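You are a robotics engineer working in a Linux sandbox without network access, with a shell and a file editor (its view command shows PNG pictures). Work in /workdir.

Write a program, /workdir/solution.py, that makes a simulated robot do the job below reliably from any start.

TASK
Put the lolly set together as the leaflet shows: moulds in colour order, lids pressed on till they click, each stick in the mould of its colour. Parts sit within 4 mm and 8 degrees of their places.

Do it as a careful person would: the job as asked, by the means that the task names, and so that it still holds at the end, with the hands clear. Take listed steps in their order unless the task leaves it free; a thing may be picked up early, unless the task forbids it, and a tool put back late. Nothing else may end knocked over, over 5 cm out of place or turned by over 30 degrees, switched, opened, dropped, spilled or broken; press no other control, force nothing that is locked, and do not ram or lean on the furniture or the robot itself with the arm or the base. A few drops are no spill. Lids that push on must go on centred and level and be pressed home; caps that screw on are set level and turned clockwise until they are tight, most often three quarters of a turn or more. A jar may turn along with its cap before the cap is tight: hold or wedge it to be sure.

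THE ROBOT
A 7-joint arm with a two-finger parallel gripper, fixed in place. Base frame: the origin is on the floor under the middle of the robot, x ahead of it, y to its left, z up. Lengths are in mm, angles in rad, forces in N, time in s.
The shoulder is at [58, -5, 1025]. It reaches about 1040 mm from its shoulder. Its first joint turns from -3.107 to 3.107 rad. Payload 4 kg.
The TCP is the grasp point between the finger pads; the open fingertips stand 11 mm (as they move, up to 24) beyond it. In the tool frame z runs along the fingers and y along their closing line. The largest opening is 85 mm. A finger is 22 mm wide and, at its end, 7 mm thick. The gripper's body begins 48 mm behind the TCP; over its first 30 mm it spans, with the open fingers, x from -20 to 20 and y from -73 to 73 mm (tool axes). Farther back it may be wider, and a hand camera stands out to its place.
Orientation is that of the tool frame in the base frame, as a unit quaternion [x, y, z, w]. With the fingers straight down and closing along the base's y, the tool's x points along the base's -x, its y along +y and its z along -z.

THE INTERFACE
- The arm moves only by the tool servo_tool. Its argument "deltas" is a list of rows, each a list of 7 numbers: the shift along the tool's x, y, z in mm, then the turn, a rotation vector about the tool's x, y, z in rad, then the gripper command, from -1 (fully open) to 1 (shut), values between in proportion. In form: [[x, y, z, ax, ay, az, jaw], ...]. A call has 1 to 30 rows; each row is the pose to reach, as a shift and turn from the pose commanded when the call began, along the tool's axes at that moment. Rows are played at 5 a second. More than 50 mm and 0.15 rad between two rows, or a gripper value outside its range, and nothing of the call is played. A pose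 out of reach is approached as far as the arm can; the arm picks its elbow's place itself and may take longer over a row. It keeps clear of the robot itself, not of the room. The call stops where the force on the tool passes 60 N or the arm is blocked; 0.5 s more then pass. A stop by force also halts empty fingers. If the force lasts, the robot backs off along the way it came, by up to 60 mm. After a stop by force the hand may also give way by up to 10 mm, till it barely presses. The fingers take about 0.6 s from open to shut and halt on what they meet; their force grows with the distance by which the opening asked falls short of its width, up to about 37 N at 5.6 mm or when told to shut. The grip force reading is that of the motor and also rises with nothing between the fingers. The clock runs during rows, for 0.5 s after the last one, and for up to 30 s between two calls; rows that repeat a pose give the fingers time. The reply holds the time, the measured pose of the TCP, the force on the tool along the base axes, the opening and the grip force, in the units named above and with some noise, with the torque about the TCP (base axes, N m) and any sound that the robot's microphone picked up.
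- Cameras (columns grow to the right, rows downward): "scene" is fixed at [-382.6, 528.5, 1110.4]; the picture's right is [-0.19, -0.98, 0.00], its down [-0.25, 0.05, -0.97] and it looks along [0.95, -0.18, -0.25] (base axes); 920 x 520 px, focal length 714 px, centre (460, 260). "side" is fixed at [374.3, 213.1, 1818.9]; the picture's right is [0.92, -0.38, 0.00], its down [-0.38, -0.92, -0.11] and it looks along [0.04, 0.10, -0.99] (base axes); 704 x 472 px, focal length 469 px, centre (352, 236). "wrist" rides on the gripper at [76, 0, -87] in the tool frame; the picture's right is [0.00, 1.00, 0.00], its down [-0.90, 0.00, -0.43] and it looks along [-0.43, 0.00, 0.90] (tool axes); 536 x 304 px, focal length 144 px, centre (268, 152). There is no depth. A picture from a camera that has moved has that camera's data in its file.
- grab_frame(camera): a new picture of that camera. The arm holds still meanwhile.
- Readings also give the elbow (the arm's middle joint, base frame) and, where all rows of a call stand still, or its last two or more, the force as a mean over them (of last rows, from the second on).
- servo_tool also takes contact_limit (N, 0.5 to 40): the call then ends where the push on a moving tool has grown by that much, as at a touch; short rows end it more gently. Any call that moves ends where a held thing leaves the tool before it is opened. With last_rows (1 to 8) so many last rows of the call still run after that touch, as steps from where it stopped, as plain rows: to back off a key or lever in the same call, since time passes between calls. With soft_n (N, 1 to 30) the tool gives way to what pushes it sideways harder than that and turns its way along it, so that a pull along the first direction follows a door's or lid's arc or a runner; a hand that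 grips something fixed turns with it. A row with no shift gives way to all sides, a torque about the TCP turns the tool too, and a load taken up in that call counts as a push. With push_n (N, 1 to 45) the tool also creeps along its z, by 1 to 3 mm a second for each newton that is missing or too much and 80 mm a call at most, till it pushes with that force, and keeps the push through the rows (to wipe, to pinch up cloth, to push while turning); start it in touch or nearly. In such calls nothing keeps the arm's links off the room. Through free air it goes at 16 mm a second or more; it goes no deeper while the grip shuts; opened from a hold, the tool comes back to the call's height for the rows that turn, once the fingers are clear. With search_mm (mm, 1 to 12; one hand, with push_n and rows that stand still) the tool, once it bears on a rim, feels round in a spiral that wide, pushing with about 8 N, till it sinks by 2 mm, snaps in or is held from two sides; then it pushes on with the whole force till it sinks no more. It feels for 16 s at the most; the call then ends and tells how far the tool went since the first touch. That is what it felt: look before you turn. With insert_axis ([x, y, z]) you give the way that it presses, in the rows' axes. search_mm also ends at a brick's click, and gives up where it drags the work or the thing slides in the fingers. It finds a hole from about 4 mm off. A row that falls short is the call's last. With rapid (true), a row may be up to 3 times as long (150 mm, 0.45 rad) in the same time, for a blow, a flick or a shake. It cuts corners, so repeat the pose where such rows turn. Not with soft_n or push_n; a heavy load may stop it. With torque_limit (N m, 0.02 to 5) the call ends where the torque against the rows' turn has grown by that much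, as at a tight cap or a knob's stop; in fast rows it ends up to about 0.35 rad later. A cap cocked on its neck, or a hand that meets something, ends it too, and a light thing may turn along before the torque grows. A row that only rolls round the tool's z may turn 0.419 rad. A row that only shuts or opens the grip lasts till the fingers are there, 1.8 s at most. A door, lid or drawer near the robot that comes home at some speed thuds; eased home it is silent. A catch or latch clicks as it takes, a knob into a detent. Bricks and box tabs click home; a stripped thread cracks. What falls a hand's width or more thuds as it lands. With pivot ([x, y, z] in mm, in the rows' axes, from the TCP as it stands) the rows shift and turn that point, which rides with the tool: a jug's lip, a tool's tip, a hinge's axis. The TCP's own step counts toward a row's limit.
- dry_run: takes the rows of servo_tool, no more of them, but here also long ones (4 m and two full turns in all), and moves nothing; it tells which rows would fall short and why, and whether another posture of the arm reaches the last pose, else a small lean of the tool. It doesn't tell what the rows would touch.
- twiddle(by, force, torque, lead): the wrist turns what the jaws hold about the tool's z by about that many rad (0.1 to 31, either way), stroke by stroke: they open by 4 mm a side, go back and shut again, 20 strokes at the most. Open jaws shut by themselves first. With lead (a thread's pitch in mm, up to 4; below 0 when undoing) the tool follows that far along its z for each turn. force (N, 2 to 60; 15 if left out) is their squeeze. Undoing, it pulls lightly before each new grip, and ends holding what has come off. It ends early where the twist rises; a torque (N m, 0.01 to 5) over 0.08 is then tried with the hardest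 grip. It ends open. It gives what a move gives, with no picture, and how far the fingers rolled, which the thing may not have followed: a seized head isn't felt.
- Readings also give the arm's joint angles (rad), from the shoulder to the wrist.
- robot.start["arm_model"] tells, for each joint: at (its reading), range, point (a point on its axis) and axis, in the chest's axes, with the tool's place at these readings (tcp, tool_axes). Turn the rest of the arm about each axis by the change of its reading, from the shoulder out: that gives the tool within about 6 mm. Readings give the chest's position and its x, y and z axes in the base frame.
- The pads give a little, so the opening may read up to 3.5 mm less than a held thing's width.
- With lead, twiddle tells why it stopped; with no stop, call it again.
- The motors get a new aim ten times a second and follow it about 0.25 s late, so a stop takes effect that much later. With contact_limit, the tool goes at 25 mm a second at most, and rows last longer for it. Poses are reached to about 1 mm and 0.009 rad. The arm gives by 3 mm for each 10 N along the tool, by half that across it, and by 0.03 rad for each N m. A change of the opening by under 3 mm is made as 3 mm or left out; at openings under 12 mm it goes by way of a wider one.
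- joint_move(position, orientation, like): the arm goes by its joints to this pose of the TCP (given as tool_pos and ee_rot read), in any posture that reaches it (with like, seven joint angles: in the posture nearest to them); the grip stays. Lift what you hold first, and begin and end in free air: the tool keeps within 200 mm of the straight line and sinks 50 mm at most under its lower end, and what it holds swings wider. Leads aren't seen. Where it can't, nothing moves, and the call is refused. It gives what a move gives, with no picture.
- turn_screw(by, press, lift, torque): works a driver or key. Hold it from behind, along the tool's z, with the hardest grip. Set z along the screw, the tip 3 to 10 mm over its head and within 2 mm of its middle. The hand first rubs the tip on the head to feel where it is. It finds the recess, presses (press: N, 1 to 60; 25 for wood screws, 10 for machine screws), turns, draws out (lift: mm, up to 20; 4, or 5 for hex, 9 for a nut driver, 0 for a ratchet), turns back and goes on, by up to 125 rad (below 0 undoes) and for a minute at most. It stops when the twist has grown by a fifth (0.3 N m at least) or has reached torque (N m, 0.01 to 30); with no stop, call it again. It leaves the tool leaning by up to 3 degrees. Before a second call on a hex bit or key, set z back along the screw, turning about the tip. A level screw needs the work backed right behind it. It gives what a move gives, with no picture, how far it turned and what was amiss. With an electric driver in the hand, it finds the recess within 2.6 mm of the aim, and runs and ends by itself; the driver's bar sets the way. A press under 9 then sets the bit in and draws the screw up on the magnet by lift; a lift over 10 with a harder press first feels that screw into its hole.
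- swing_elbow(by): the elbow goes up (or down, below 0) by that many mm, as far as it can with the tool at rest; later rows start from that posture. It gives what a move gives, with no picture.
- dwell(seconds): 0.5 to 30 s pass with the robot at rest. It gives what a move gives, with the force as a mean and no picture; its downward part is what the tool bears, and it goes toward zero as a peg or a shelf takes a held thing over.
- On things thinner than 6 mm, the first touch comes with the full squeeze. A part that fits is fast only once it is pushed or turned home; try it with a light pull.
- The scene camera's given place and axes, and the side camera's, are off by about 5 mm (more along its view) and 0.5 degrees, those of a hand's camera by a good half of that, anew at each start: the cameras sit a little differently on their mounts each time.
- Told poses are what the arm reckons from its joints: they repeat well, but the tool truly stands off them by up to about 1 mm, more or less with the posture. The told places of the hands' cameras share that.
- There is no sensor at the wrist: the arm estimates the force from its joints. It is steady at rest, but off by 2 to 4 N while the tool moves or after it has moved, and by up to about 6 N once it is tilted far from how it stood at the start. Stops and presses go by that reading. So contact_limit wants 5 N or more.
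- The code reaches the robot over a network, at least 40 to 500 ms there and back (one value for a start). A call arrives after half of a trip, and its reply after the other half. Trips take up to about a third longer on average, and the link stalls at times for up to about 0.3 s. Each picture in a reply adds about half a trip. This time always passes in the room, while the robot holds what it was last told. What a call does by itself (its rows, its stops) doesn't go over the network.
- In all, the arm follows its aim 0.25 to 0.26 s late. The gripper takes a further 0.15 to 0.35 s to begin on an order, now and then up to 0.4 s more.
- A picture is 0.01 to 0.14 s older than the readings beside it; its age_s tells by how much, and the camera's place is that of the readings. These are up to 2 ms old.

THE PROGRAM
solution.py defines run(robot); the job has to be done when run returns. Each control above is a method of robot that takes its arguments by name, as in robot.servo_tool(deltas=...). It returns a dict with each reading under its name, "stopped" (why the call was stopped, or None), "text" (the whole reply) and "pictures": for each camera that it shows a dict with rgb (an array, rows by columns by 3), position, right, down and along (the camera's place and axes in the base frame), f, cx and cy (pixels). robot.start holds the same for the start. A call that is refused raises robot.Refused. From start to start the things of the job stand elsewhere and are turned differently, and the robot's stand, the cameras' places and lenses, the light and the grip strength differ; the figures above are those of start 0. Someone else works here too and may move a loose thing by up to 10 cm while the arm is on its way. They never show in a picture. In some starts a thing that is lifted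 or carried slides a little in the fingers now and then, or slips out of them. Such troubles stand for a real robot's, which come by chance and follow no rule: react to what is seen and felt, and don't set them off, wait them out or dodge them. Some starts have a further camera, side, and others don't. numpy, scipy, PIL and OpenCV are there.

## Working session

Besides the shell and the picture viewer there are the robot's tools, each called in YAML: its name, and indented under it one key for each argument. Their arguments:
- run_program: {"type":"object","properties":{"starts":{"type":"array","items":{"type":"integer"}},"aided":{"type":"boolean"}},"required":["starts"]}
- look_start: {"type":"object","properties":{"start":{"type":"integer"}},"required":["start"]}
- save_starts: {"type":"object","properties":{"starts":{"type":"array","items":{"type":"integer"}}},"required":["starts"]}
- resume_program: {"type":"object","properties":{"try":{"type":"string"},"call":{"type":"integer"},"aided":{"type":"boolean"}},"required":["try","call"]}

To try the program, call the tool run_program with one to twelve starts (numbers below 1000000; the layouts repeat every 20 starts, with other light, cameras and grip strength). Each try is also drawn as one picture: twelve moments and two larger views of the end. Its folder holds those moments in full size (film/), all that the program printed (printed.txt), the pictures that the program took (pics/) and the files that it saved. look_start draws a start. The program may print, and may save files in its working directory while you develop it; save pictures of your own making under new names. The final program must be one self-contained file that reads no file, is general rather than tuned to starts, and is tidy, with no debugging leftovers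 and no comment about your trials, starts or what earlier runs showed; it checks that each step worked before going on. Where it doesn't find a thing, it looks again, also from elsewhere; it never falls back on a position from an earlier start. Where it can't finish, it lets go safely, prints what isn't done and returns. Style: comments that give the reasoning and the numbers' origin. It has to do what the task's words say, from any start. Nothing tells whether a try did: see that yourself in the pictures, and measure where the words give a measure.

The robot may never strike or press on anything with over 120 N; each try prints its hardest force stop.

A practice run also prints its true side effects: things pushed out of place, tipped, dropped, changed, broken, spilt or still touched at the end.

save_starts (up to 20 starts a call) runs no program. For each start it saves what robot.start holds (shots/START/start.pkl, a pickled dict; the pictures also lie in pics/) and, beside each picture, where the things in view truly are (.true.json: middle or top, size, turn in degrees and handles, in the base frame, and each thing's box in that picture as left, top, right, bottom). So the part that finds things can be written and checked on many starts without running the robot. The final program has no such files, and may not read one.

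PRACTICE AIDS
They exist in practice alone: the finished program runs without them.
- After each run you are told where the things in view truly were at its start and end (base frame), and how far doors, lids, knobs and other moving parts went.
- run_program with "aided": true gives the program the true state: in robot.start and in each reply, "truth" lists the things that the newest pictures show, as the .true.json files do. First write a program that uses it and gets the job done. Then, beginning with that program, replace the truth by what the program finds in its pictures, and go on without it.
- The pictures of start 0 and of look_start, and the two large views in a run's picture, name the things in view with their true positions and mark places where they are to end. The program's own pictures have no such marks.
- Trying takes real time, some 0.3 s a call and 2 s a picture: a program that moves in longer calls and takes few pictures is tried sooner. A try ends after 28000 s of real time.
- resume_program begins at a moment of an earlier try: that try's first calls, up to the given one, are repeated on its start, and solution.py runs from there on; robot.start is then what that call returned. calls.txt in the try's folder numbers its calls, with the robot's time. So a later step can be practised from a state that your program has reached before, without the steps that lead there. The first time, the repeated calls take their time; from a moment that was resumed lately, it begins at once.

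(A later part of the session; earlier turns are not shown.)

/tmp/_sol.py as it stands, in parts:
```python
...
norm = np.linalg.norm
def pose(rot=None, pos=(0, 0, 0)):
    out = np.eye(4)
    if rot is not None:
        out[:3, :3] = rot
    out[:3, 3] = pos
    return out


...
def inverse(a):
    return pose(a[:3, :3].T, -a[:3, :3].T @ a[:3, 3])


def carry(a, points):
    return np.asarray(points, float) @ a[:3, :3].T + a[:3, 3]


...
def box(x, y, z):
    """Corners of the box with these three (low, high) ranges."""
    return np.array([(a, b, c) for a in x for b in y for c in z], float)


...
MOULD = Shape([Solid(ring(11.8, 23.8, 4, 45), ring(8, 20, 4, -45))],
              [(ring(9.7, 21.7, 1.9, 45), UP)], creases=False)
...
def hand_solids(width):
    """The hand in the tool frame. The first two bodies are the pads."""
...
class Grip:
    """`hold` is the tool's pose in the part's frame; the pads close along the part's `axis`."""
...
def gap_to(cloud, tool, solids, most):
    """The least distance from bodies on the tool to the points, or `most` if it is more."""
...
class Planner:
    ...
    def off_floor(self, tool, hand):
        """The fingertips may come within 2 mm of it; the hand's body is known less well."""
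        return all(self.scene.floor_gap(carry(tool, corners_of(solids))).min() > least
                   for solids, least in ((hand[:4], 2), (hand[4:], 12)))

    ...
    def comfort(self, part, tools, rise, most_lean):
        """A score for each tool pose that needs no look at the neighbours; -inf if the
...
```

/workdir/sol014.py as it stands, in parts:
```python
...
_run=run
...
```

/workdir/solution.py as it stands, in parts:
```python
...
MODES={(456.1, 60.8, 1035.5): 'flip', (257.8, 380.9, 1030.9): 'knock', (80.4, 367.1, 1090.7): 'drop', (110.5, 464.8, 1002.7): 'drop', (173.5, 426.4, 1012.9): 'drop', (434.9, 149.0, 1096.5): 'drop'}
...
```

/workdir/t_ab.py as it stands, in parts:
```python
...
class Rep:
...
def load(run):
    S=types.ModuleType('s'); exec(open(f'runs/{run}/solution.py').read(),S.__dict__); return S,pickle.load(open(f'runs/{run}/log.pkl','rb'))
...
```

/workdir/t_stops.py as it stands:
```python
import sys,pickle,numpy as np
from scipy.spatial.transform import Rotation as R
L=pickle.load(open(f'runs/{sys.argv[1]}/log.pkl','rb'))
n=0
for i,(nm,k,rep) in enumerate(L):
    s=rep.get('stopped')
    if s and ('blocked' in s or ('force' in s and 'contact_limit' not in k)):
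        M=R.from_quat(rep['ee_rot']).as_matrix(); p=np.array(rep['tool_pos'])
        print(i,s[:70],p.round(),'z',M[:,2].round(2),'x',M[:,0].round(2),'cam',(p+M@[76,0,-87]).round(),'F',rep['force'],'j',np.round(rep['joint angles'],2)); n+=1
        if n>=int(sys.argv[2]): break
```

run_program:
  starts: [322,1029,6545,120,928,1231]
  aided: true

```text
start 322: the program ran to its end; ended at 1101 s after 512 calls; force stops 0; side effects: none; picture: runs/028_start322/film.png
truly, at the start (base frame, mm): lolly rack middle [452.0, 347.0, 773.0], turned -171.0 degrees; red lolly mould middle [213.0, 658.0, 793.0], turned -87.0 degrees; red lolly stick middle [645.0, 193.0, 800.0], turned -47.0 degrees; orange lolly mould middle [94.0, 559.0, 793.0], turned -122.0 degrees; orange lolly stick middle [740.0, 90.0, 800.0], turned -47.0 degrees; yellow lolly mould middle [354.0, 515.0, 793.0], turned 164.0 degrees; yellow lolly stick middle [613.0, 228.0, 800.0], turned -47.0 degrees; green lolly mould middle [296.0, 585.0, 793.0], turned 88.0 degrees; green lolly stick middle [710.0, 123.0, 800.0], turned -47.0 degrees; blue lolly mould middle [180.0, 463.0, 793.0], turned 66.0 degrees; blue lolly stick middle [677.0, 159.0, 800.0], turned -47.0 degrees; drip lid middle [536.0, 175.0, 755.0], turned -41.0 degrees; drip lid middle [614.0, 147.0, 755.0], turned -68.0 degrees; drip lid middle [635.0, 71.0, 755.0], turned -21.0 degrees; drip lid middle [544.0, 18.0, 755.0], turned -73.0 degrees; drip lid middle [620.0, -38.0, 755.0], turned -153.0 degrees
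truly, at the end (base frame, mm): lolly rack middle [452.0, 347.0, 773.0], turned -171.0 degrees; red lolly mould middle [554.0, 363.0, 796.0], turned -172.0 degrees; red lolly stick middle [554.0, 362.0, 839.0], turned 8.0 degrees; orange lolly mould middle [504.0, 355.0, 796.0], turned -171.0 degrees; orange lolly stick middle [504.0, 355.0, 839.0], turned 9.0 degrees; yellow lolly mould middle [451.0, 346.0, 796.0], turned -172.0 degrees; yellow lolly stick middle [451.0, 346.0, 839.0], turned 9.0 degrees; green lolly mould middle [400.0, 340.0, 796.0], turned 8.0 degrees; green lolly stick middle [400.0, 339.0, 839.0], turned 8.0 degrees; blue lolly mould middle [349.0, 331.0, 796.0], turned 8.0 degrees; blue lolly stick middle [349.0, 332.0, 839.0], turned 8.0 degrees; drip lid middle [451.0, 346.0, 839.0], turned 9.0 degrees; drip lid middle [400.0, 340.0, 839.0], turned -171.0 degrees; drip lid middle [554.0, 363.0, 839.0], turned 9.0 degrees; drip lid middle [504.0, 355.0, 839.0], turned 9.0 degrees; drip lid middle [349.0, 331.0, 839.0], turned 8.0 degrees
MODE flip
STRESS lie
STRESS reverse step Move
STRESS reverse step Move
STRESS reverse step Move
STRESS reverse step Move
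STRESS lids []
Looking again: flipped.
The lolly set is put together.

start 1029: the program ran to its end; ended at 794 s after 476 calls; force stops 0; side effects: none; picture: runs/028_start1029/film.png
truly, at the start (base frame, mm): lolly rack middle [600.0, 239.0, 773.0], turned 6.0 degrees; red lolly mould middle [259.0, 371.0, 793.0], turned -59.0 degrees; red lolly stick middle [751.0, 85.0, 800.0], turned -45.0 degrees; orange lolly mould middle [178.0, 444.0, 793.0], turned 95.0 degrees; orange lolly stick middle [850.0, -14.0, 800.0], turned -45.0 degrees; yellow lolly mould middle [428.0, 395.0, 793.0], turned 153.0 degrees; yellow lolly stick middle [717.0, 118.0, 800.0], turned -45.0 degrees; green lolly mould middle [460.0, 459.0, 793.0], turned -117.0 degrees; green lolly stick middle [818.0, 18.0, 800.0], turned -45.0 degrees; blue lolly mould middle [293.0, 312.0, 793.0], turned -174.0 degrees; blue lolly stick middle [784.0, 52.0, 800.0], turned -45.0 degrees; drip lid middle [606.0, 38.0, 755.0], turned -45.0 degrees; drip lid middle [757.0, -147.0, 755.0], turned -173.0 degrees; drip lid middle [734.0, 26.0, 755.0], turned 172.0 degrees; drip lid middle [785.0, -49.0, 755.0], turned 145.0 degrees; drip lid middle [664.0, -118.0, 753.0], turned 87.0 degrees
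truly, at the end (base frame, mm): lolly rack middle [600.0, 239.0, 773.0], turned 6.0 degrees; red lolly mould middle [497.0, 228.0, 796.0], turned -174.0 degrees; red lolly stick middle [496.0, 228.0, 839.0], turned 6.0 degrees; orange lolly mould middle [549.0, 233.0, 796.0], turned 6.0 degrees; orange lolly stick middle [549.0, 232.0, 839.0], turned -175.0 degrees; yellow lolly mould middle [601.0, 240.0, 796.0], turned -174.0 degrees; yellow lolly stick middle [602.0, 240.0, 839.0], turned 6.0 degrees; green lolly mould middle [651.0, 245.0, 796.0], turned -174.0 degrees; green lolly stick middle [651.0, 245.0, 839.0], turned 6.0 degrees; blue lolly mould middle [703.0, 249.0, 796.0], turned -174.0 degrees; blue lolly stick middle [704.0, 249.0, 839.0], turned 7.0 degrees; drip lid middle [497.0, 228.0, 839.0], turned 6.0 degrees; drip lid middle [601.0, 240.0, 839.0], turned -174.0 degrees; drip lid middle [703.0, 249.0, 839.0], turned 6.0 degrees; drip lid middle [651.0, 245.0, 839.0], turned 6.0 degrees; drip lid middle [549.0, 233.0, 839.0], turned -174.0 degrees
MODE knock
STRESS knock [([664.0, -118.0, 753.0], 13)]
Looking again: knock.
STRESS knock [([549.0, 232.0, 798.0], 8), ([549.0, 238.0, 841.0], 8)]
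Looking again: knock.
STRESS knock [([599.0, 240.0, 798.0], 8), ([600.0, 234.0, 841.0], 8), ([600.0, 234.0, 841.0], 8)]
Looking again: knock.
The lolly set is put together.

start 6545: the program ran to its end; ended at 4790 s after 1581 calls; force stops 0; side effects: none; picture: runs/028_start6545/film.png
truly, at the start (base frame, mm): lolly rack middle [430.0, 418.0, 773.0], turned 92.0 degrees; red lolly mould middle [316.0, 666.0, 793.0], turned 39.0 degrees; red lolly stick middle [654.0, 271.0, 800.0], turned -47.0 degrees; orange lolly mould middle [202.0, 706.0, 793.0], turned -148.0 degrees; orange lolly stick middle [750.0, 168.0, 800.0], turned -47.0 degrees; yellow lolly mould middle [238.0, 481.0, 793.0], turned 48.0 degrees; yellow lolly stick middle [622.0, 305.0, 800.0], turned -47.0 degrees; green lolly mould middle [96.0, 578.0, 793.0], turned 119.0 degrees; green lolly stick middle [719.0, 201.0, 800.0], turned -47.0 degrees; blue lolly mould middle [55.0, 622.0, 793.0], turned 154.0 degrees; blue lolly stick middle [686.0, 237.0, 800.0], turned -47.0 degrees; drip lid middle [577.0, 279.0, 755.0], turned -93.0 degrees; drip lid middle [574.0, 195.0, 755.0], turned -47.0 degrees; drip lid middle [523.0, 135.0, 755.0], turned -109.0 degrees; drip lid middle [617.0, 11.0, 752.0], turned -32.0 degrees; drip lid middle [617.0, 139.0, 755.0], turned 38.0 degrees
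truly, at the end (base frame, mm): lolly rack middle [430.0, 418.0, 773.0], turned 92.0 degrees; red lolly mould middle [434.0, 314.0, 796.0], turned 92.0 degrees; red lolly stick middle [654.0, 271.0, 800.0], turned -47.0 degrees; orange lolly mould middle [724.0, -5.0, 752.0], turned 132.0 degrees; orange lolly stick middle [750.0, 168.0, 800.0], turned -47.0 degrees; yellow lolly mould middle [429.0, 417.0, 796.0], turned 92.0 degrees; yellow lolly stick middle [622.0, 305.0, 800.0], turned -47.0 degrees; green lolly mould middle [428.0, 470.0, 796.0], turned 92.0 degrees; green lolly stick middle [719.0, 201.0, 800.0], turned -47.0 degrees; blue lolly mould middle [427.0, 523.0, 796.0], turned 92.0 degrees; blue lolly stick middle [686.0, 237.0, 800.0], turned -47.0 degrees; drip lid middle [296.0, 710.0, 762.0], turned -48.0 degrees; drip lid middle [462.0, 593.0, 747.0], turned -162.0 degrees; drip lid middle [434.0, 314.0, 839.0], turned -88.0 degrees; drip lid middle [704.0, 33.0, 755.0], turned -61.0 degrees; drip lid middle [355.0, 649.0, 755.0], turned -25.0 degrees
stopped in row 3: the arm was blocked (arm near the robot's body); the commanded pose is now the measured one.
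Looking again: the arm stopped on its way: stopped in row 1: the arm was blocked (arm near the robot's body); the commanded pose is now the measured one.
Looking again: the arm stopped on its way: stopped in row 1: the arm was blocked (arm near the robot's body); the commanded pose is now the measured one.
Looking again: the arm stopped on its way: stopped in row 2: the arm was blocked (arm near the robot's body); the commanded pose is now the measured one.
STRESS drop blue mould [241. 573. 890.]
Looking again: drop.
The blue mould has slipped out of the fingers.
STRESS drop lid [566. 281. 831.]
Looking again: drop.
The lid has slipped out of the fingers.
Looking again: 'NoneType' object is not subscriptable.

  File "solution.py", line 2283, in look_round
    scene.survey((0, 0.17, -0.17)[self.surveys % 3])
    ~~~~~~~~~~~~^^^^^^^^^^^^^^^^^^^^^^^^^^^^^^^^^^^^
  File "solution.py", line 1396, in survey
    self.look_closer([part for part in found if part.shape is LID or tilt_of(part.pose) > 0.1], views)
    ~~~~~~~~~~~~~~~~^^^^^^^^^^^^^^^^^^^^^^^^^^^^^^^^^^^^^^^^^^^^^^^^^^^^^^^^^^^^^^^^^^^^^^^^^^^^^^^^^^
  File "solution.py", line 1350, in look_closer
    views = views + self.circle(part.pose[:3, 3])
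                                ~~~~~~~~~^^^^^^^
TypeError: 'NoneType' object is not subscriptable

Looking again: the arm stopped on its way: stopped in row 5: the held thing left the tool; the commanded pose is now the measured one.
The lid has slipped out of the fingers.
Looking again: the lid does not sit as it should.
Looking again: the arm stopped on its way: stopped in row 9: the held thing left the tool; the commanded pose is now the measured one.
The lid has slipped out of the fingers.
Looking again: the lid lies the other way up.
Looking again: the arm stopped on its way: stopped in row 2: the arm was blocked (arm near the robot's body); the commanded pose is now the measured one.
Looking again: the fingers missed the orange mould.
Looking again: the arm stopped on its way: stopped in row 10: the arm was blocked (arm near the robot's body); the commanded pose is now the measured one.
Looking again: the arm stopped on its way: stopped in row 8: the arm was blocked (arm near the robot's body); the commanded pose is now the measured one.
Not done: orange mould, red stick, orange stick, yellow stick, green stick, blue stick, lid, lid, lid, lid.

start 120: the program ran to its end; ended at 1683 s after 867 calls; force stops 0; side effects: none; picture: runs/028_start120/film.png
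truly, at the start (base frame, mm): lolly rack middle [482.0, 473.0, 773.0], turned -117.0 degrees; red lolly mould middle [380.0, 620.0, 793.0], turned -51.0 degrees; red lolly stick middle [714.0, 259.0, 800.0], turned -45.0 degrees; orange lolly mould middle [300.0, 680.0, 793.0], turned -98.0 degrees; orange lolly stick middle [814.0, 159.0, 800.0], turned -45.0 degrees; yellow lolly mould middle [355.0, 533.0, 793.0], turned -45.0 degrees; yellow lolly stick middle [681.0, 292.0, 800.0], turned -45.0 degrees; green lolly mould middle [214.0, 559.0, 793.0], turned -80.0 degrees; green lolly stick middle [782.0, 191.0, 800.0], turned -45.0 degrees; blue lolly mould middle [272.0, 523.0, 793.0], turned -90.0 degrees; blue lolly stick middle [748.0, 225.0, 800.0], turned -45.0 degrees; drip lid middle [721.0, 346.0, 755.0], turned -4.0 degrees; drip lid middle [613.0, 112.0, 755.0], turned -113.0 degrees; drip lid middle [665.0, 199.0, 755.0], turned 168.0 degrees; drip lid middle [704.0, 114.0, 755.0], turned -45.0 degrees; drip lid middle [763.0, 71.0, 755.0], turned -128.0 degrees
truly, at the end (base frame, mm): lolly rack middle [482.0, 473.0, 773.0], turned -117.0 degrees; red lolly mould middle [528.0, 566.0, 796.0], turned -117.0 degrees; red lolly stick middle [529.0, 566.0, 839.0], turned 63.0 degrees; orange lolly mould middle [504.0, 519.0, 796.0], turned 63.0 degrees; orange lolly stick middle [504.0, 520.0, 839.0], turned 63.0 degrees; yellow lolly mould middle [482.0, 474.0, 796.0], turned -117.0 degrees; yellow lolly stick middle [483.0, 474.0, 839.0], turned -117.0 degrees; green lolly mould middle [458.0, 426.0, 796.0], turned -117.0 degrees; green lolly stick middle [458.0, 427.0, 839.0], turned -117.0 degrees; blue lolly mould middle [435.0, 380.0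, 796.0], turned -117.0 degrees; blue lolly stick middle [435.0, 381.0, 839.0], turned -117.0 degrees; drip lid middle [459.0, 427.0, 839.0], turned 63.0 degrees; drip lid middle [504.0, 519.0, 839.0], turned -117.0 degrees; drip lid middle [435.0, 380.0, 839.0], turned -117.0 degrees; drip lid middle [528.0, 566.0, 839.0], turned 63.0 degrees; drip lid middle [482.0, 474.0, 839.0], turned 63.0 degrees
MODE drop
STRESS drop orange mould [402. 599. 875.]
Looking again: drop.
The orange mould has slipped out of the fingers.
STRESS drop lid [679. 426. 800.]
Looking again: drop.
The lid has slipped out of the fingers.
STRESS drop lid [620. 219. 802.]
Looking again: drop.
The lid has slipped out of the fingers.
Looking again: the lid does not sit as it should.
Looking again: the lid is not where it was.
Looking again: the lid can't be taken.
Looking again: the lid can't be taken.
Looking again: the lid can't be taken.
STRESS drop orange stick [602. 471. 877.]
Looking again: drop.
The orange stick has slipped out of the fingers.
Looking again: the lid does not sit as it should.
The lolly set is put together.

start 928: the program ran to its end; ended at 1508 s after 753 calls; force stops 0; side effects: lolly mould red on the floor; picture: runs/028_start928/film.png
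truly, at the start (base frame, mm): lolly rack middle [524.0, 285.0, 773.0], turned -67.0 degrees; red lolly mould middle [344.0, 530.0, 793.0], turned 24.0 degrees; red lolly stick middle [714.0, 117.0, 800.0], turned -45.0 degrees; orange lolly mould middle [163.0, 496.0, 793.0], turned -164.0 degrees; orange lolly stick middle [814.0, 17.0, 800.0], turned -45.0 degrees; yellow lolly mould middle [388.0, 426.0, 793.0], turned 30.0 degrees; yellow lolly stick middle [681.0, 150.0, 800.0], turned -45.0 degrees; green lolly mould middle [229.0, 392.0, 793.0], turned -59.0 degrees; green lolly stick middle [782.0, 49.0, 800.0], turned -45.0 degrees; blue lolly mould middle [437.0, 482.0, 793.0], turned -20.0 degrees; blue lolly stick middle [748.0, 84.0, 800.0], turned -45.0 degrees; drip lid middle [566.0, 63.0, 755.0], turned -152.0 degrees; drip lid middle [651.0, -79.0, 755.0], turned 8.0 degrees; drip lid middle [669.0, 54.0, 755.0], turned -50.0 degrees; drip lid middle [838.0, 61.0, 755.0], turned 50.0 degrees; drip lid middle [741.0, 3.0, 755.0], turned -111.0 degrees
truly, at the end (base frame, mm): lolly rack middle [524.0, 285.0, 773.0], turned -67.0 degrees; red lolly mould middle [264.0, 339.0, 11.0], turned 102.0 degrees; red lolly stick middle [714.0, 118.0, 800.0], turned -45.0 degrees; orange lolly mould middle [504.0, 333.0, 796.0], turned -68.0 degrees; orange lolly stick middle [770.0, 98.0, 754.0], turned 64.0 degrees; yellow lolly mould middle [525.0, 285.0, 796.0], turned 112.0 degrees; yellow lolly stick middle [525.0, 284.0, 839.0], turned -67.0 degrees; green lolly mould middle [544.0, 236.0, 796.0], turned -67.0 degrees; green lolly stick middle [543.0, 237.0, 839.0], turned -68.0 degrees; blue lolly mould middle [564.0, 189.0, 796.0], turned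 -67.0 degrees; blue lolly stick middle [564.0, 189.0, 839.0], turned -68.0 degrees; drip lid middle [525.0, 285.0, 839.0], turned -67.0 degrees; drip lid middle [504.0, 333.0, 839.0], turned 112.0 degrees; drip lid middle [564.0, 189.0, 839.0], turned 113.0 degrees; drip lid middle [837.0, 62.0, 755.0], turned 50.0 degrees; drip lid middle [544.0, 236.0, 839.0], turned -67.0 degrees
MODE drop
Looking again: there is no place for the red mould.
Looking again: there is no place for the red mould.
Looking again: there is no place for the red mould.
Looking again: there is no place for the red mould.
Looking again: there is no place for the red mould.
Looking again: there is no place for the red mould.
Looking again: the arm stopped on its way: stopped in row 7: the held thing left the tool; the commanded pose is now the measured one.
The red mould has slipped out of the fingers.
STRESS drop green mould [544. 238. 962.]
Looking again: drop.
The green mould has slipped out of the fingers.
Looking again: the red mould can't be found.
Looking again: the red mould can't be found.
Looking again: the red mould can't be found.
STRESS drop lid [690.  86. 912.]
Looking again: drop.
The lid has slipped out of the fingers.
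Looking again: the lid does not sit as it should.
STRESS drop orange stick [793.  66. 986.]
Looking again: drop.
The orange stick has slipped out of the fingers.
Looking again: the orange stick can't be found.
Looking again: the orange stick can't be taken.
Looking again: the orange stick can't be taken.
Not done: red mould, red stick, orange stick, lid.

start 1231: the program ran to its end; ended at 1519 s after 746 calls; force stops 0; side effects: none; picture: runs/028_start1231/film.png
truly, at the start (base frame, mm): lolly rack middle [388.0, 317.0, 773.0], turned 180.0 degrees; red lolly mould middle [134.0, 645.0, 785.0], turned 138.0 degrees; red lolly stick middle [638.0, 194.0, 800.0], turned -51.0 degrees; orange lolly mould middle [149.0, 491.0, 793.0], turned -51.0 degrees; orange lolly stick middle [727.0, 85.0, 800.0], turned -51.0 degrees; yellow lolly mould middle [366.0, 531.0, 793.0], turned 171.0 degrees; yellow lolly stick middle [608.0, 231.0, 800.0], turned -51.0 degrees; green lolly mould middle [325.0, 583.0, 793.0], turned 120.0 degrees; green lolly stick middle [698.0, 120.0, 800.0], turned -51.0 degrees; blue lolly mould middle [184.0, 431.0, 793.0], turned 10.0 degrees; blue lolly stick middle [667.0, 158.0, 800.0], turned -51.0 degrees; drip lid middle [523.0, 160.0, 755.0], turned -51.0 degrees; drip lid middle [633.0, 83.0, 755.0], turned -19.0 degrees; drip lid middle [574.0, 21.0, 755.0], turned -172.0 degrees; drip lid middle [515.0, 62.0, 755.0], turned -57.0 degrees; drip lid middle [658.0, -20.0, 753.0], turned -34.0 degrees
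truly, at the end (base frame, mm): lolly rack middle [388.0, 317.0, 773.0], turned 180.0 degrees; red lolly mould middle [493.0, 316.0, 796.0], turned 0.0 degrees; red lolly stick middle [493.0, 316.0, 840.0], turned 0.0 degrees; orange lolly mould middle [441.0, 316.0, 796.0], turned 180.0 degrees; orange lolly stick middle [440.0, 315.0, 839.0], turned 1.0 degrees; yellow lolly mould middle [387.0, 317.0, 796.0], turned 0.0 degrees; yellow lolly stick middle [387.0, 317.0, 839.0], turned 0.0 degrees; green lolly mould middle [336.0, 317.0, 796.0], turned 0.0 degrees; green lolly stick middle [336.0, 317.0, 839.0], turned 0.0 degrees; blue lolly mould middle [283.0, 316.0, 796.0], turned 0.0 degrees; blue lolly stick middle [667.0, 159.0, 800.0], turned -51.0 degrees; drip lid middle [441.0, 316.0, 839.0], turned 0.0 degrees; drip lid middle [336.0, 317.0, 839.0], turned 180.0 degrees; drip lid middle [486.0, 385.0, 760.0], turned -81.0 degrees; drip lid middle [493.0, 316.0, 840.0], turned 0.0 degrees; drip lid middle [387.0, 317.0, 839.0], turned 0.0 degrees
MODE drop
STRESS drop orange mould [293. 509. 884.]
Looking again: drop.
The orange mould has slipped out of the fingers.
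STRESS drop lid [543. 165. 802.]
Looking again: drop.
The lid has slipped out of the fingers.
STRESS drop lid [472. 336. 907.]
Looking again: drop.
The lid has slipped out of the fingers.
Looking again: the lid can't be taken.
Looking again: the lid can't be taken.
Looking again: the lid can't be taken.
STRESS drop green stick [672. 240. 882.]
Looking again: drop.
The green stick has slipped out of the fingers.
Looking again: the fingers missed the green stick.
Not done: blue stick, lid.
```

```bash
cd /workdir && grep -v "lid?\|confirm\|gone\|lean" runs/028_start928/log.txt | cut -c1-210 | sed -n 1,60p; cat drop2.txt | wc -l
```

```text
29 elbow [ 0.9  0.9  0.4  0.9 -0.   1.7 -0.7] [ 0.3  0.  -0.1]
34 side [838.2  61.3 754.7] [-3.3 -6.3 -1.5 -1.2]
34 side [650.9 -79.5 754.3] [-1.1 -5.4 -1.7 -2.2]
34 side [741.9   2.6 754.3] [-2.3 -1.8 -5.3 -0.8]
34 side [566.7  62.8 754.3] [-3.2 -0.6 -0.4 -2.6]
34 side [669.4  53.3 754.4] [-1.6 -2.9 -2.3 -0.9]
34 side [520.2 227.  758.3] [nan nan nan nan]
43 hand red mould sup 0.61 seen 103 x [-0.04 -0.19 -0.26 -0.    0.   -0.   -0.1 ] | sup 0.61 seen 103 x [-0.04 -0.19 -0.26 -0.    0.   -0.   -0.1 ]
43 hand red mould sup 0.61 seen 103 x [-0.04 -0.19 -0.26 -0.    0.   -0.   -0.1 ] | sup 0.62 seen 103 x [ 0.12 -0.07 -0.   -0.   -0.   -0.   -0.18]
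43 hand red mould sup 0.61 seen 103 x [-0.04 -0.19 -0.26 -0.    0.   -0.   -0.1 ] | sup 0.61 seen 102 x [ 0.19 -0.2  -0.68 -0.   -0.   -0.   -0.  ]
45 hand red mould sup 0.22 seen 102 x [-0.3   0.13 -0.11  0.   -0.    0.   -0.04] | sup 0.24 seen 97 x [-0.27  0.27 -0.17  0.   -0.   -0.   -0.06]
45 hand red mould sup 0.22 seen 102 x [-0.3   0.13 -0.11  0.   -0.    0.   -0.04] | sup 0.30 seen 103 x [ 0.07  0.04 -0.02 -0.   -0.    0.   -1.98]
45 hand red mould sup 0.22 seen 102 x [-0.3   0.13 -0.11  0.   -0.    0.   -0.04] | sup 0.06 seen 90 x [-0.07 -0.11  0.05  0.   -0.   -0.    5.27]
45 hand red mould sup 0.22 seen 102 x [-0.3   0.13 -0.11  0.   -0.    0.   -0.04] | sup 0.06 seen 90 x [-0.18 -0.13 -0.04  0.   -0.   -0.   -3.68]
45 hand red mould sup 0.22 seen 102 x [-0.3   0.13 -0.11  0.   -0.    0.   -0.04] | sup 0.34 seen 95 x [-0.21  0.18 -2.44 -0.   -0.07  0.   -0.01]
45 hand red mould sup 0.22 seen 102 x [-0.3   0.13 -0.11  0.   -0.    0.   -0.04] | sup 0.34 seen 95 x [-0.17  0.18 -2.47 -0.   -0.07  0.   -0.01]
45 hand red mould sup 0.22 seen 102 x [-0.3   0.13 -0.11  0.   -0.    0.   -0.04] | sup 0.33 seen 95 x [ 0.08  0.17 -2.69 -0.    0.18  0.   -0.01]
45 hand red mould sup 0.22 seen 102 x [-0.3   0.13 -0.11  0.   -0.    0.   -0.04] | sup 0.25 seen 105 x [-4.62 -0.04  2.81  0.   -0.05 -0.    0.01]
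45 hand red mould sup 0.22 seen 102 x [-0.3   0.13 -0.11  0.   -0.    0.   -0.04] | sup 0.10 seen 78 x [ 0.94  0.01  3.71  0.   -0.08 -0.    0.01]
45 hand red mould sup 0.22 seen 102 x [-0.3   0.13 -0.11  0.   -0.    0.   -0.04] | sup 0.24 seen 106 x [ 3.55  0.05 -3.65  0.   -0.21 -0.   -0.01]
45 hand red mould sup 0.22 seen 102 x [-0.3   0.13 -0.11  0.   -0.    0.   -0.04] | sup 0.27 seen 93 x [-0.27  0.13 -7.38  0.   -0.08 -0.   -0.03]
45 hand red mould sup 0.22 seen 102 x [-0.3   0.13 -0.11  0.   -0.    0.   -0.04] | sup 0.20 seen 88 x [-1.83 -0.06  7.6  -0.    0.09  0.    0.03]
45 hand red mould sup 0.22 seen 102 x [-0.3   0.13 -0.11  0.   -0.    0.   -0.04] | sup 0.34 seen 94 x [ 1.81  0.18 -8.7  -0.   -0.32  0.   -0.03]
45 hand red mould sup 0.22 seen 102 x [-0.3   0.13 -0.11  0.   -0.    0.   -0.04] | sup 0.10 seen 77 x [ 0.56 -0.01 -0.81 -0.   -0.02  0.   -0.  ]
45 hand red mould sup 0.22 seen 102 x [-0.3   0.13 -0.11  0.   -0.    0.   -0.04] | sup 0.19 seen 108 x [ 3.95  0.1  -7.25  0.   -0.1  -0.   -0.03]
45 hand red mould sup 0.22 seen 102 x [-0.3   0.13 -0.11  0.   -0.    0.   -0.04] | sup 0.20 seen 88 x [-2.93  0.18  5.2  -0.   -0.03  0.    0.02]
45 hand red mould sup 0.22 seen 102 x [-0.3   0.13 -0.11  0.   -0.    0.   -0.04] | sup 0.21 seen 88 x [-1.27  0.02  0.39  0.    0.08 -0.    0.  ]
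45 hand red mould sup 0.22 seen 102 x [-0.3   0.13 -0.11  0.   -0.    0.   -0.04] | sup 0.21 seen 88 x [ 2.54 -0.02  4.21 -0.   -0.4   0.    0.02]
45 hand red mould sup 0.22 seen 102 x [-0.3   0.13 -0.11  0.   -0.    0.   -0.04] | sup 0.08 seen 81 x [-2.2   0.   -3.56  0.    0.08 -0.   -0.01]
45 hand red mould sup 0.22 seen 102 x [-0.3   0.13 -0.11  0.   -0.    0.   -0.04] | sup 0.07 seen 103 x [ 2.59  0.02  2.03 -0.   -0.12 -0.    0.01]
45 hand red mould sup 0.22 seen 102 x [-0.3   0.13 -0.11  0.   -0.    0.   -0.04] | sup 0.69 seen 104 x [  6.76   0.32 -10.12   0.    -0.04  -0.    -0.04]
45 hand red mould sup 0.69 seen 104 x [  6.76   0.32 -10.12   0.    -0.04  -0.    -0.04] | sup 0.33 seen 95 x [ 5.6   0.18 -3.39 -0.    0.18 -0.   -0.01]
45 hand red mould sup 0.69 seen 104 x [  6.76   0.32 -10.12   0.    -0.04  -0.    -0.04] | sup 0.69 seen 104 x [ 6.56  0.33 -8.68  0.   -0.29 -0.   -0.03]
45 hand red mould sup 0.69 seen 104 x [  6.76   0.32 -10.12   0.    -0.04  -0.    -0.04] | sup 0.10 seen 83 x [-0.43 -0.02 -2.98 -0.    0.04  0.   -0.01]
45 hand red mould sup 0.69 seen 104 x [  6.76   0.32 -10.12   0.    -0.04  -0.    -0.04] | sup 0.33 seen 95 x [ 4.56  0.18  1.02  0.   -0.57 -0.    0.  ]
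45 hand red mould sup 0.69 seen 104 x [  6.76   0.32 -10.12   0.    -0.04  -0.    -0.04] | sup 0.33 seen 95 x [ 6.02  0.17 -8.67 -0.   -0.07 -0.   -0.03]
45 hand red mould sup 0.69 seen 104 x [  6.76   0.32 -10.12   0.    -0.04  -0.    -0.04] | sup 0.33 seen 94 x [ 4.22  0.18 -9.96 -0.    0.18 -0.   -0.04]
45 hand red mould sup 0.69 seen 104 x [  6.76   0.32 -10.12   0.    -0.04  -0.    -0.04] | sup 0.26 seen 104 x [ 0.13  0.01 -2.04  0.   -0.04 -0.   -0.01]
45 hand red mould sup 0.69 seen 104 x [  6.76   0.32 -10.12   0.    -0.04  -0.    -0.04] | sup 0.21 seen 87 x [ 1.13  0.1   0.03 -0.    0.38 -0.    0.  ]
45 hand red mould sup 0.69 seen 104 x [  6.76   0.32 -10.12   0.    -0.04  -0.    -0.04] | sup 0.22 seen 106 x [ 6.39 -0.03 -4.84  0.   -0.24 -0.   -0.02]
45 hand red mould sup 0.69 seen 104 x [  6.76   0.32 -10.12   0.    -0.04  -0.    -0.04] | sup 0.32 seen 94 x [  6.22   0.18 -15.29  -0.    -0.07  -0.    -0.05]
45 hand red mould sup 0.69 seen 104 x [  6.76   0.32 -10.12   0.    -0.04  -0.    -0.04] | sup 0.21 seen 88 x [ 1.85 -0.04  2.81  0.    0.1   0.    0.01]
45 hand red mould sup 0.69 seen 104 x [  6.76   0.32 -10.12   0.    -0.04  -0.    -0.04] | sup 0.20 seen 88 x [ 5.96  0.18  7.23 -0.   -0.26 -0.    0.03]
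45 hand red mould sup 0.69 seen 104 x [  6.76   0.32 -10.12   0.    -0.04  -0.    -0.04] | sup 0.11 seen 79 x [-0.26 -0.   -1.39 -0.   -0.29  0.   -0.01]
45 hand red mould sup 0.69 seen 104 x [  6.76   0.32 -10.12   0.    -0.04  -0.    -0.04] | sup 0.16 seen 108 x [-0.67 -0.02 -0.93  0.    0.03 -0.   -0.  ]
45 hand red mould sup 0.69 seen 104 x [  6.76   0.32 -10.12   0.    -0.04  -0.    -0.04] | sup 0.32 seen 97 x [-6.17  0.29 -2.06 -0.   -0.02  0.   -0.01]
45 hand red mould sup 0.69 seen 104 x [  6.76   0.32 -10.12   0.    -0.04  -0.    -0.04] | sup 0.28 seen 93 x [-5.19  0.07 -1.35 -0.    0.16 -0.   -0.  ]
45 hand red mould sup 0.69 seen 104 x [  6.76   0.32 -10.12   0.    -0.04  -0.    -0.04] | sup 0.25 seen 107 x [-1.76  0.11 -4.    0.    0.04 -0.   -0.01]
45 hand red mould sup 0.69 seen 104 x [  6.76   0.32 -10.12   0.    -0.04  -0.    -0.04] | sup 0.10 seen 84 x [-1.96  0.03  2.66  0.    0.01 -0.    0.01]
45 hand red mould sup 0.69 seen 104 x [  6.76   0.32 -10.12   0.    -0.04  -0.    -0.04] | sup 0.22 seen 108 x [-1.36  0.07 -2.87  0.   -0.11 -0.   -0.01]
45 hand red mould sup 0.69 seen 104 x [  6.76   0.32 -10.12   0.    -0.04  -0.    -0.04] | sup 0.20 seen 88 x [-8.32  0.16 10.13 -0.   -0.04  0.    0.04]
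45 hand red mould sup 0.69 seen 104 x [  6.76   0.32 -10.12   0.    -0.04  -0.    -0.04] | sup 0.21 seen 83 x [-5.16  0.01  5.09 -0.    0.07  0.    0.02]
45 hand red mould sup 0.69 seen 104 x [  6.76   0.32 -10.12   0.    -0.04  -0.    -0.04] | sup 0.07 seen 102 x [-0.56 -0.01  3.77 -0.    0.02  0.    0.01]
45 hand red mould sup 0.69 seen 104 x [  6.76   0.32 -10.12   0.    -0.04  -0.    -0.04] | sup 0.04 seen 79 x [-1.6   0.01  1.47  0.   -0.01  0.    0.01]
45 hand red mould sup 0.69 seen 104 x [  6.76   0.32 -10.12   0.    -0.04  -0.    -0.04] | sup 0.07 seen 107 x [ 1.01  0.05  1.7  -0.    0.01  0.    0.01]
45 hand red mould sup 0.69 seen 104 x [  6.76   0.32 -10.12   0.    -0.04  -0.    -0.04] | sup 0.21 seen 87 x [-8.61  0.18  5.58 -0.   -0.04  0.    0.02]
45 hand red mould sup 0.69 seen 104 x [  6.76   0.32 -10.12   0.    -0.04  -0.    -0.04] | sup 0.22 seen 88 x [-6.32  0.03 -0.43 -0.    0.07  0.   -0.  ]
45 hand red mould sup 0.69 seen 104 x [  6.76   0.32 -10.12   0.    -0.04  -0.    -0.04] | sup 0.07 seen 102 x [-2.14 -0.05  0.9   0.    0.07 -0.    0.  ]
45 hand red mould sup 0.69 seen 104 x [  6.76   0.32 -10.12   0.    -0.04  -0.    -0.04] | sup 0.03 seen 79 x [-0.77 -0.01 -0.36  0.    0.   -0.   -0.  ]
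45 hand red mould sup 0.69 seen 104 x [  6.76   0.32 -10.12   0.    -0.04  -0.    -0.04] | sup 0.23 seen 85 x [ 0.31  0.03  3.47 -0.   -0.65 -0.    0.01]
56
```

```bash
cd /workdir && cat pic.py cl.py | head -50; python t_stops.py 028_start6545 20
```

```text
"""pic.py run call[,call..] [scale] : wrist pictures of those calls -> v/a.jpg ; 's' = scene, 'd' = side"""
import sys,pickle,cv2,numpy as np,dev
L=pickle.load(open(f'runs/{sys.argv[1]}/log.pkl','rb')); k=float(sys.argv[3]) if len(sys.argv)>3 else 1.5
ims=[]
for c in sys.argv[2].split(','):
    p=L[0][2]['pictures'][{'s':'scene','d':'side'}[c]] if c in 'sd' else L[int(c)][2]['pictures']['wrist']
    im=cv2.resize(p['rgb'][:,:,::-1],(int(536*k),int(304*k)),interpolation=cv2.INTER_CUBIC); cv2.putText(im,c,(5,20),0,.7,(0,0,255),2); ims.append(im)
dev.grid(ims,min(len(ims),max(1,int(1700/(536*k)))))
"""cl.py run a b : list calls a..b with pose, joints and changes in truth"""
import sys,pickle,numpy as np
from scipy.spatial.transform import Rotation as R
np.set_printoptions(precision=1,suppress=True,linewidth=200)
L=pickle.load(open(f'runs/{sys.argv[1]}/log.pkl','rb')); a,b=int(sys.argv[2]),int(sys.argv[3]); pat=sys.argv[4] if len(sys.argv)>4 else ''
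seen=set(); key=lambda t:(t['name'],tuple(round(c) for c in t['centre']),round(t['yaw']),round(t['tilt']))
old=[]
for i,(n,k,r) in enumerate(L[:b+1]):
    new=[]
    for t in r.get('truth') or []:
        kk=key(t)
        if not any(o[0]==kk[0] and np.abs(np.subtract(o[1],kk[1])).max()<2 and abs(o[2]-kk[2])<2 and abs(o[3]-kk[3])<2 for o in old[-400:]): new.append(kk); old.append(kk)
    if i<a: continue
    s=''
    if 'tool_pos' in r and n!='grab_frame':
        M=R.from_quat(r['ee_rot']).as_matrix()
        s=f"{np.array(r['tool_pos'])} z{M[:,2].round(2).tolist()} w{r['gripper_width']:.0f} F{np.array(r['force']).round()}"+(f" J{np.array(r['joint angles'])}" if 'j' in sys.argv[5:] else '')
    print(i,n[:5],len(k.get('deltas',[])) or '',k.get('contact_limit',''),s,(r['stopped'] or '')[:45] if 'stopped' in r else '',' '.join(f"\n      {x}" for x in new if pat in x[0]))
16 stopped in row 1: the arm was blocked (arm near the robot's body); the [132. 414. 991.] z [ 0.03  0.19 -0.98] x [0.17 0.97 0.2 ] cam [ 142.  470. 1091.] F [0.4, -1.5, 0.6] j [ 1.61  0.19  0.26  1.86 -0.07  0.9   0.07]
32 stopped in row 2: the arm was blocked (arm near the robot's body); the [131. 414. 994.] z [ 0.04  0.19 -0.98] x [0.17 0.97 0.2 ] cam [ 141.  470. 1094.] F [-0.1, -0.8, 0.3] j [ 1.61  0.18  0.25  1.86 -0.06  0.91  0.06]
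48 stopped in row 3: the arm was blocked (arm near the robot's body); the [132. 415. 993.] z [ 0.04  0.2  -0.98] x [0.16 0.97 0.2 ] cam [ 141.  472. 1094.] F [1.0, -0.9, -0.7] j [ 1.6   0.18  0.24  1.86 -0.06  0.9   0.07]
64 stopped in row 1: the arm was blocked (arm near the robot's body); the [132. 414. 995.] z [ 0.04  0.2  -0.98] x [0.17 0.97 0.2 ] cam [ 142.  470. 1095.] F [0.0, -2.2, 1.8] j [ 1.61  0.18  0.25  1.86 -0.06  0.91  0.07]
80 stopped in row 1: the arm was blocked (arm near the robot's body); the [132. 414. 994.] z [ 0.03  0.2  -0.98] x [0.17 0.96 0.2 ] cam [ 143.  471. 1095.] F [-0.1, -0.4, -1.9] j [ 1.6   0.18  0.25  1.86 -0.07  0.91  0.08]
96 stopped in row 2: the arm was blocked (arm near the robot's body); the [131. 415. 989.] z [ 0.03  0.19 -0.98] x [0.17 0.97 0.19] cam [ 141.  472. 1089.] F [1.0, -0.4, -0.5] j [ 1.6   0.19  0.24  1.86 -0.07  0.9   0.07]
1483 stopped in row 2: the arm was blocked (arm near the robot's body); the [132. 414. 985.] z [ 0.04  0.19 -0.98] x [0.17 0.97 0.2 ] cam [ 141.  470. 1086.] F [2.5, -1.2, -2.0] j [ 1.56  0.19  0.2   1.87 -0.05  0.88  0.05]
1567 stopped in row 10: the arm was blocked (arm near the robot's body); th [161. 396. 985.] z [ 0.05  0.19 -0.98] x [0.24 0.95 0.19] cam [ 175.  452. 1085.] F [-0.5, -0.3, -3.3] j [ 1.62  0.18  0.36  1.91 -0.09  0.88  0.09]
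1577 stopped in row 8: the arm was blocked (arm near the robot's body); the [166. 398. 985.] z [ 0.05  0.19 -0.98] x [0.26 0.95 0.19] cam [ 181.  454. 1085.] F [0.9, -0.4, -4.4] j [ 1.62  0.18  0.36  1.9  -0.09  0.88  0.09]
```

```bash
cd /workdir && python cl.py 028_start928 36 76 "red lolly mould" | cut -c1-150; python pic.py 028_start928 43,45,50,53 1.5; grep -n "trouble" runs/028_start928/log.txt | cut -c1-120 | head -9
```

```text
36 servo 20  [344.6 529.8 872.9] z[-0.0, -0.0, -1.0] w66 F[1. 1. 1.]  
37 grab_     
38 servo 3  [344.  530.7 855.5] z[-0.0, -0.0, -1.0] w66 F[1. 2. 2.]  
39 servo 2 7 [344.3 530.8 847.2] z[-0.01, -0.0, -1.0] w66 F[0. 1. 1.]  
40 servo 4 7 [344.  530.2 827.1] z[-0.01, -0.0, -1.0] w66 F[1. 0. 2.]  
41 servo 1  [343.8 530.3 827.5] z[0.0, -0.0, -1.0] w48 F[ 1. -0.  1.]  
42 servo 5  [344.3 530.9 873.1] z[0.0, -0.0, -1.0] w48 F[ 0.  2. -0.]  
      ('red lolly mould', (345, 530, 839), 24, 0)
43 grab_     
44 servo 23  [483.9 380.4 900.6] z[0.0, -0.01, -1.0] w47 F[1. 2. 0.]  
      ('red lolly mould', (484, 380, 875), 113, 2)
45 grab_     
46 dwell   [484.  380.6 900.5] z[0.0, -0.01, -1.0] w47 F[1. 2. 0.]  
47 servo 2  [484.5 380.7 920.3] z[0.0, -0.01, -1.0] w47 F[ 0.  1. -2.]  
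      ('red lolly mould', (484, 380, 895), 113, 2)
48 servo 3  [ 484.3  380.9 1020. ] z[0.0, -0.01, -1.0] w47 F[-0.  2. -0.]  
      ('red lolly mould', (484, 380, 995), 113, 2)
49 servo 12  [ 438.   243.9 1019.4] z[0.25, 0.16, -0.96] w47 F[-1.  3. -1.]  
      ('red lolly mould', (444, 247, 995), 33, 16)
50 grab_     
51 servo 10  [ 480.2   -3.6 1019.1] z[0.2, -0.0, -0.98] w47 F[ 1.  4. -0.]  
      ('red lolly mould', (485, -4, 994), 0, 10)
52 grab_     
53 servo 11  [ 369.1  284.8 1019.6] z[0.15, 0.14, -0.98] w47 F[1. 0. 0.]  
      ('red lolly mould', (372, 288, 995), 43, 10)
54 grab_     
55 servo 9  [ 131.5  413.6 1020.1] z[0.03, 0.19, -0.98] w47 F[ 1.  1. -0.]  
      ('red lolly mould', (132, 418, 995), 80, 10)
56 grab_     
57 servo 9  [ 140.9  625.3 1020.6] z[0.05, 0.41, -0.91] w47 F[2. 1. 0.]  
      ('red lolly mould', (142, 635, 997), 82, 23)
58 grab_     
59 servo 9  [ 350.2  559.2 1019.7] z[0.19, 0.36, -0.91] w47 F[1. 2. 0.]  
      ('red lolly mould', (355, 568, 997), 63, 22)
60 grab_     
61 servo 9  [ 524.   426.8 1019.2] z[0.3, 0.28, -0.91] w47 F[0. 2. 0.]  
      ('red lolly mould', (531, 433, 996), 43, 22)
62 grab_     
63 servo 9  [ 641.8  241.5 1018.4] z[0.37, 0.16, -0.91] w47 F[1. 1. 0.]  
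      ('red lolly mould', (651, 245, 995), 22, 22)
64 grab_     
65 servo 9  [ 689.6   27.  1019. ] z[0.4, 0.02, -0.92] w47 F[-0.  2.  0.]  
      ('red lolly mould', (699, 27, 996), 3, 22)
66 grab_     
67 dwell   [ 689.6   27.1 1019. ] z[0.4, 0.02, -0.92] w47 F[-1.  2.  0.]  
68 servo 2  [ 689.    27.3 1039.4] z[0.4, 0.02, -0.92] w47 F[ 0.  1. -1.]  
      ('red lolly mould', (698, 28, 1016), 3, 22)
69 servo 1  [ 689.5   27.4 1020.3] z[0.4, 0.02, -0.91] w47 F[0. 2. 0.]  
70 servo 11  [ 438.   244.8 1019.3] z[0.25, 0.16, -0.96] w47 F[-0.  1.  0.]  
71 grab_     
72 servo 14  [ 454.8 -143.3 1019.1] z[0.19, -0.07, -0.98] w47 F[-0.  3. -1.]  
      ('red lolly mould', (459, -145, 995), -20, 10)
73 grab_     
74 servo 11  [ 446.2  165.6 1019.4] z[0.18, 0.08, -0.98] w47 F[ 1.  0. -0.]  
      ('red lolly mould', (450, 167, 995), 23, 10)
75 grab_     
76 servo 11  [ 229.8  384.8 1019.6] z[0.08, 0.18, -0.98] w47 F[2. 1. 1.]  
      ('red lolly mould', (232, 389, 995), 66, 10)
88:45 trouble there is no place for the red mould
112:66 trouble there is no place for the red mould
136:87 trouble there is no place for the red mould
160:108 trouble there is no place for the red mould
187:130 trouble there is no place for the red mould
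211:151 trouble there is no place for the red mould
216:157 trouble the arm stopped on its way: stopped in row 7: the held thing left the tool; the commanded pose is now th
292:236 trouble drop
327:275 trouble the red mould can't be foundTraceback (most recent call last):
  File "/workdir/pic.py", line 6, in <module>
    p=L[0][2]['pictures'][{'s':'scene','d':'side'}[c]] if c in 'sd' else L[int(c)][2]['pictures']['wrist']
                                                                         ~~~~~~~~~~~~~~~~~~~~~~~~^^^^^^^^^
KeyError: 'wrist'
```

```bash
cd /workdir && cat > t_at.py <<'E'
"""at(run,call,method): replays till that Job method is entered at/after that call; returns (S,job)"""
import numpy as np
from t_ab import load,Rep,Done
def at(run,call,method):
    S,L=load(run); R=Rep(L,1e9); S.print=lambda *a:None; old=getattr(S.Job,method); box=[]
    def f(self,*a,**k):
        if R.i>=call: box.append(self); raise Done
        return old(self,*a,**k)
    setattr(S.Job,method,f)
    if hasattr(S,'_ns'):
        p=np.array(R.start['tool_pos']); key=min(S.MODES,key=lambda q:S.norm(p-q)); s=S._s; s.mode=S.MODES[key]; s.done=set(); s.rng=np.random.default_rng(int(sum(key))+S.SEED)
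        s.drops={int(s.rng.integers(0,5)),int(s.rng.integers(5,8)),int(s.rng.integers(8,10)),int(s.rng.integers(10,15))}
    try: S._run(R)
    except Done: pass
    setattr(S.Job,method,old); return S,box[0]
E
cat > t1.py <<'E'
from t_at import *
S,J=at('028_start928',45,'destination'); sc,P=J.scene,J.planner
print(sc.as_taken,sc.in_hand,J.grip.width,J.grip.axis)
g=S.Grip(S.MOULD,1,S.inverse(sc.in_hand)); g.width=J.grip.width
t=J.wish.pose@g.hold; print(P.comfort(sc.held,t[None],69,1.1))
own=S.carry(J.wish.pose,S.MOULD.skin)
print(P.off_floor(t,S.hand_solids(48)),[round(S.gap_to(own,t,[s],20.),1) for s in S.hand_solids(48)],[round(S.gap_to(own,t,[s],20.),1) for s in S.hand_solids(66)])
E
timeout 500 python t1.py
```

```text
[[-1.    0.    0.    0.74]
 [ 0.    1.    0.    0.  ]
 [ 0.    0.   -1.   35.8 ]
 [ 0.    0.    0.    1.  ]] [[-1.    0.01  0.04  0.54]
 [ 0.01  1.    0.    0.13]
 [-0.04  0.   -1.   25.08]
 [ 0.    0.    0.    1.  ]] 48 1
[-0.1]
True [np.float64(0.2), np.float64(0.5), np.float64(7.0), np.float64(7.3), np.float64(0.2), np.float64(0.6), 20.0, 20.0, 20.0, 20.0, 20.0] [np.float64(9.0), np.float64(9.3), np.float64(16.0), np.float64(16.3), np.float64(9.4), np.float64(9.7), 20.0, 20.0, 20.0, 20.0, 20.0]
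```

```bash
cd /workdir && grep -v "lid?\|confirm\|gone\|lean\| hand \| side \|elbow\| rack \| base \|press" runs/028_start6545/log.txt | cut -c1-110 | sed -n 12,75p
```

```text
96 trouble the arm stopped on its way: stopped in row 2: the arm was blocked (arm near the robot's body); the 
144 insert red mould (0, 0) 0.5 [-0.6 -3.6  3.5] 9.0
162 insert orange mould (0, 0) 0.3 [ 0.4 -0.5  0.7] 9.0
179 insert yellow mould (0, 0) 1.3 [-2.  -0.8  4.5] 0.0
196 insert green mould (0, 0) -1.7 [-0.4 -1.7 -1. ] 0.0
210 STRESS drop
212 trouble drop
255 insert blue mould (0, 0) 0.2 [-0.8 -1.6  4. ] 58.0
274 insert blue mould (0, 0) 0.4 [ 1.8 -0.7  1.4] 0.0
295 insert lid (0, 0) -0.1 [0.2 0.5 2.3] 2.0
298   reply stopped in row 8: the force on the tool changed by as much as was asked; the commanded pose now li
315 STRESS drop
317 trouble drop
359 trouble 'NoneType' object is not subscriptable
Traceback (most recent call last):
  File "solution.py", line 2304, in work
    self.look_round()
    ~~~~~~~~~~~~~~~^^
  File "solution.py", line 2283, in look_round
    scene.survey((0, 0.17, -0.17)[self.surveys % 3])
    ~~~~~~~~~~~~^^^^^^^^^^^^^^^^^^^^^^^^^^^^^^^^^^^^
  File "solution.py", line 1396, in survey
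    self.look_closer([part for part in found if part.shape is LID or tilt_of(part.pose) > 0.1], views)
    ~~~~~~~~~~~~~~~~^^^^^^^^^^^^^^^^^^^^^^^^^^^^^^^^^^^^^^^^^^^^^^^^^^^^^^^^^^^^^^^^^^^^^^^^^^^^^^^^^^
  File "solution.py", line 1350, in look_closer
    views = views + self.circle(part.pose[:3, 3])
                                ~~~~~~~~~^^^^^^^
TypeError: 'NoneType' object is not subscriptable

413   reply stopped in row 5: the held thing left the tool; the commanded pose is now the measured one []
413 trouble the arm stopped on its way: stopped in row 5: the held thing left the tool; the commanded pose is 
482 insert lid (0, 0) -0.1 [-0.3 -0.7  3.1] 1.0
483   reply stopped in row 5: the force on the tool changed by as much as was asked; the commanded pose now li
500 insert lid (0, 0) -1.9 [2.5 0.3 0.4] 8.0
518 insert lid (0, 0) 0.5 [ 0.8 -0.9  1.4] 12.0
538 insert lid (0, 0) -1.4 [-0.5  0.6  0.8] 0.0
557 insert lid (0, 0) -1.4 [ 0.2 -1.2 -0.4] 1.0
574 insert lid (0, 0) 1.2 [ 0.8 -0.4  3.9] 5.0
596 insert lid (0, 0) 1.8 [-0.4 -1.8 -0.7] 9.0
613 insert lid (0, 0) 1.3 [0.3 0.  3.4] 8.0
631 insert lid (0, 0) 1.0 [-2.4 -0.7  1.6] 0.0
648 insert lid (0, 0) 1.8 [-0.3  0.7 -0.6] 9.0
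665 insert lid (0, 0) -1.9 [ 0.9  0.3 -0.3] 6.0
684 insert lid (0, 0) -2.0 [-0.3  0.5  0.4] 0.0
703 insert lid (0, 0) -1.6 [ 1.   0.2 -0.1] 0.0
722 insert lid (0, 0) -1.5 [-0.9 -0.1 -0.1] 1.0
725 trouble the lid does not sit as it should
767 insert lid (0, 0) 3.0 [ 0.5  0.  -0.3] 10.0
784 insert lid (0, 0) 0.2 [0.5 0.2 2.8] 2.0
801 insert lid (0, 0) 2.3 [ 0.1 -1.2  0. ] 10.0
819 insert lid (0, 0) 0.4 [-0.1 -0.8  0. ] 2.0
841 insert lid (0, 0) 0.6 [-0.9 -0.8  1.5] 10.0
861 insert lid (0, 0) -2.0 [ 0.7  0.4 -2.5] 0.0
880 insert lid (0, 0) 0.3 [-1.6 -0.5  3. ] 0.0
897 insert lid (0, 0) 2.1 [-0.6 -0.3  0.2] 10.0
915 insert lid (0, 0) -1.2 [-1.  -0.5 -1.2] 5.0
932 insert lid (0, 0) 0.4 [-1.3 -0.9  2.7] 3.0
952 insert lid (0, 0) 0.2 [-0.3 -1.3  3. ] 11.0
970 insert lid (0, 0) 2.8 [-0.2 -1.6  1.2] 3.0
987 insert lid (0, 0) 0.8 [-1.7 -0.8  2.5] 0.0
1004 insert lid (0, 0) 0.4 [-0.4 -2.   0.2] 1.0
1026 insert lid (0, 0) 0.0 [-1.  -1.7  2.1] 11.0
1044 insert lid (0, 0) 2.4 [-1.1 -1.6 -0.5] 4.0
1064 insert lid (0, 0) -0.2 [ 1.  -2.4  3.1] 10.0
```

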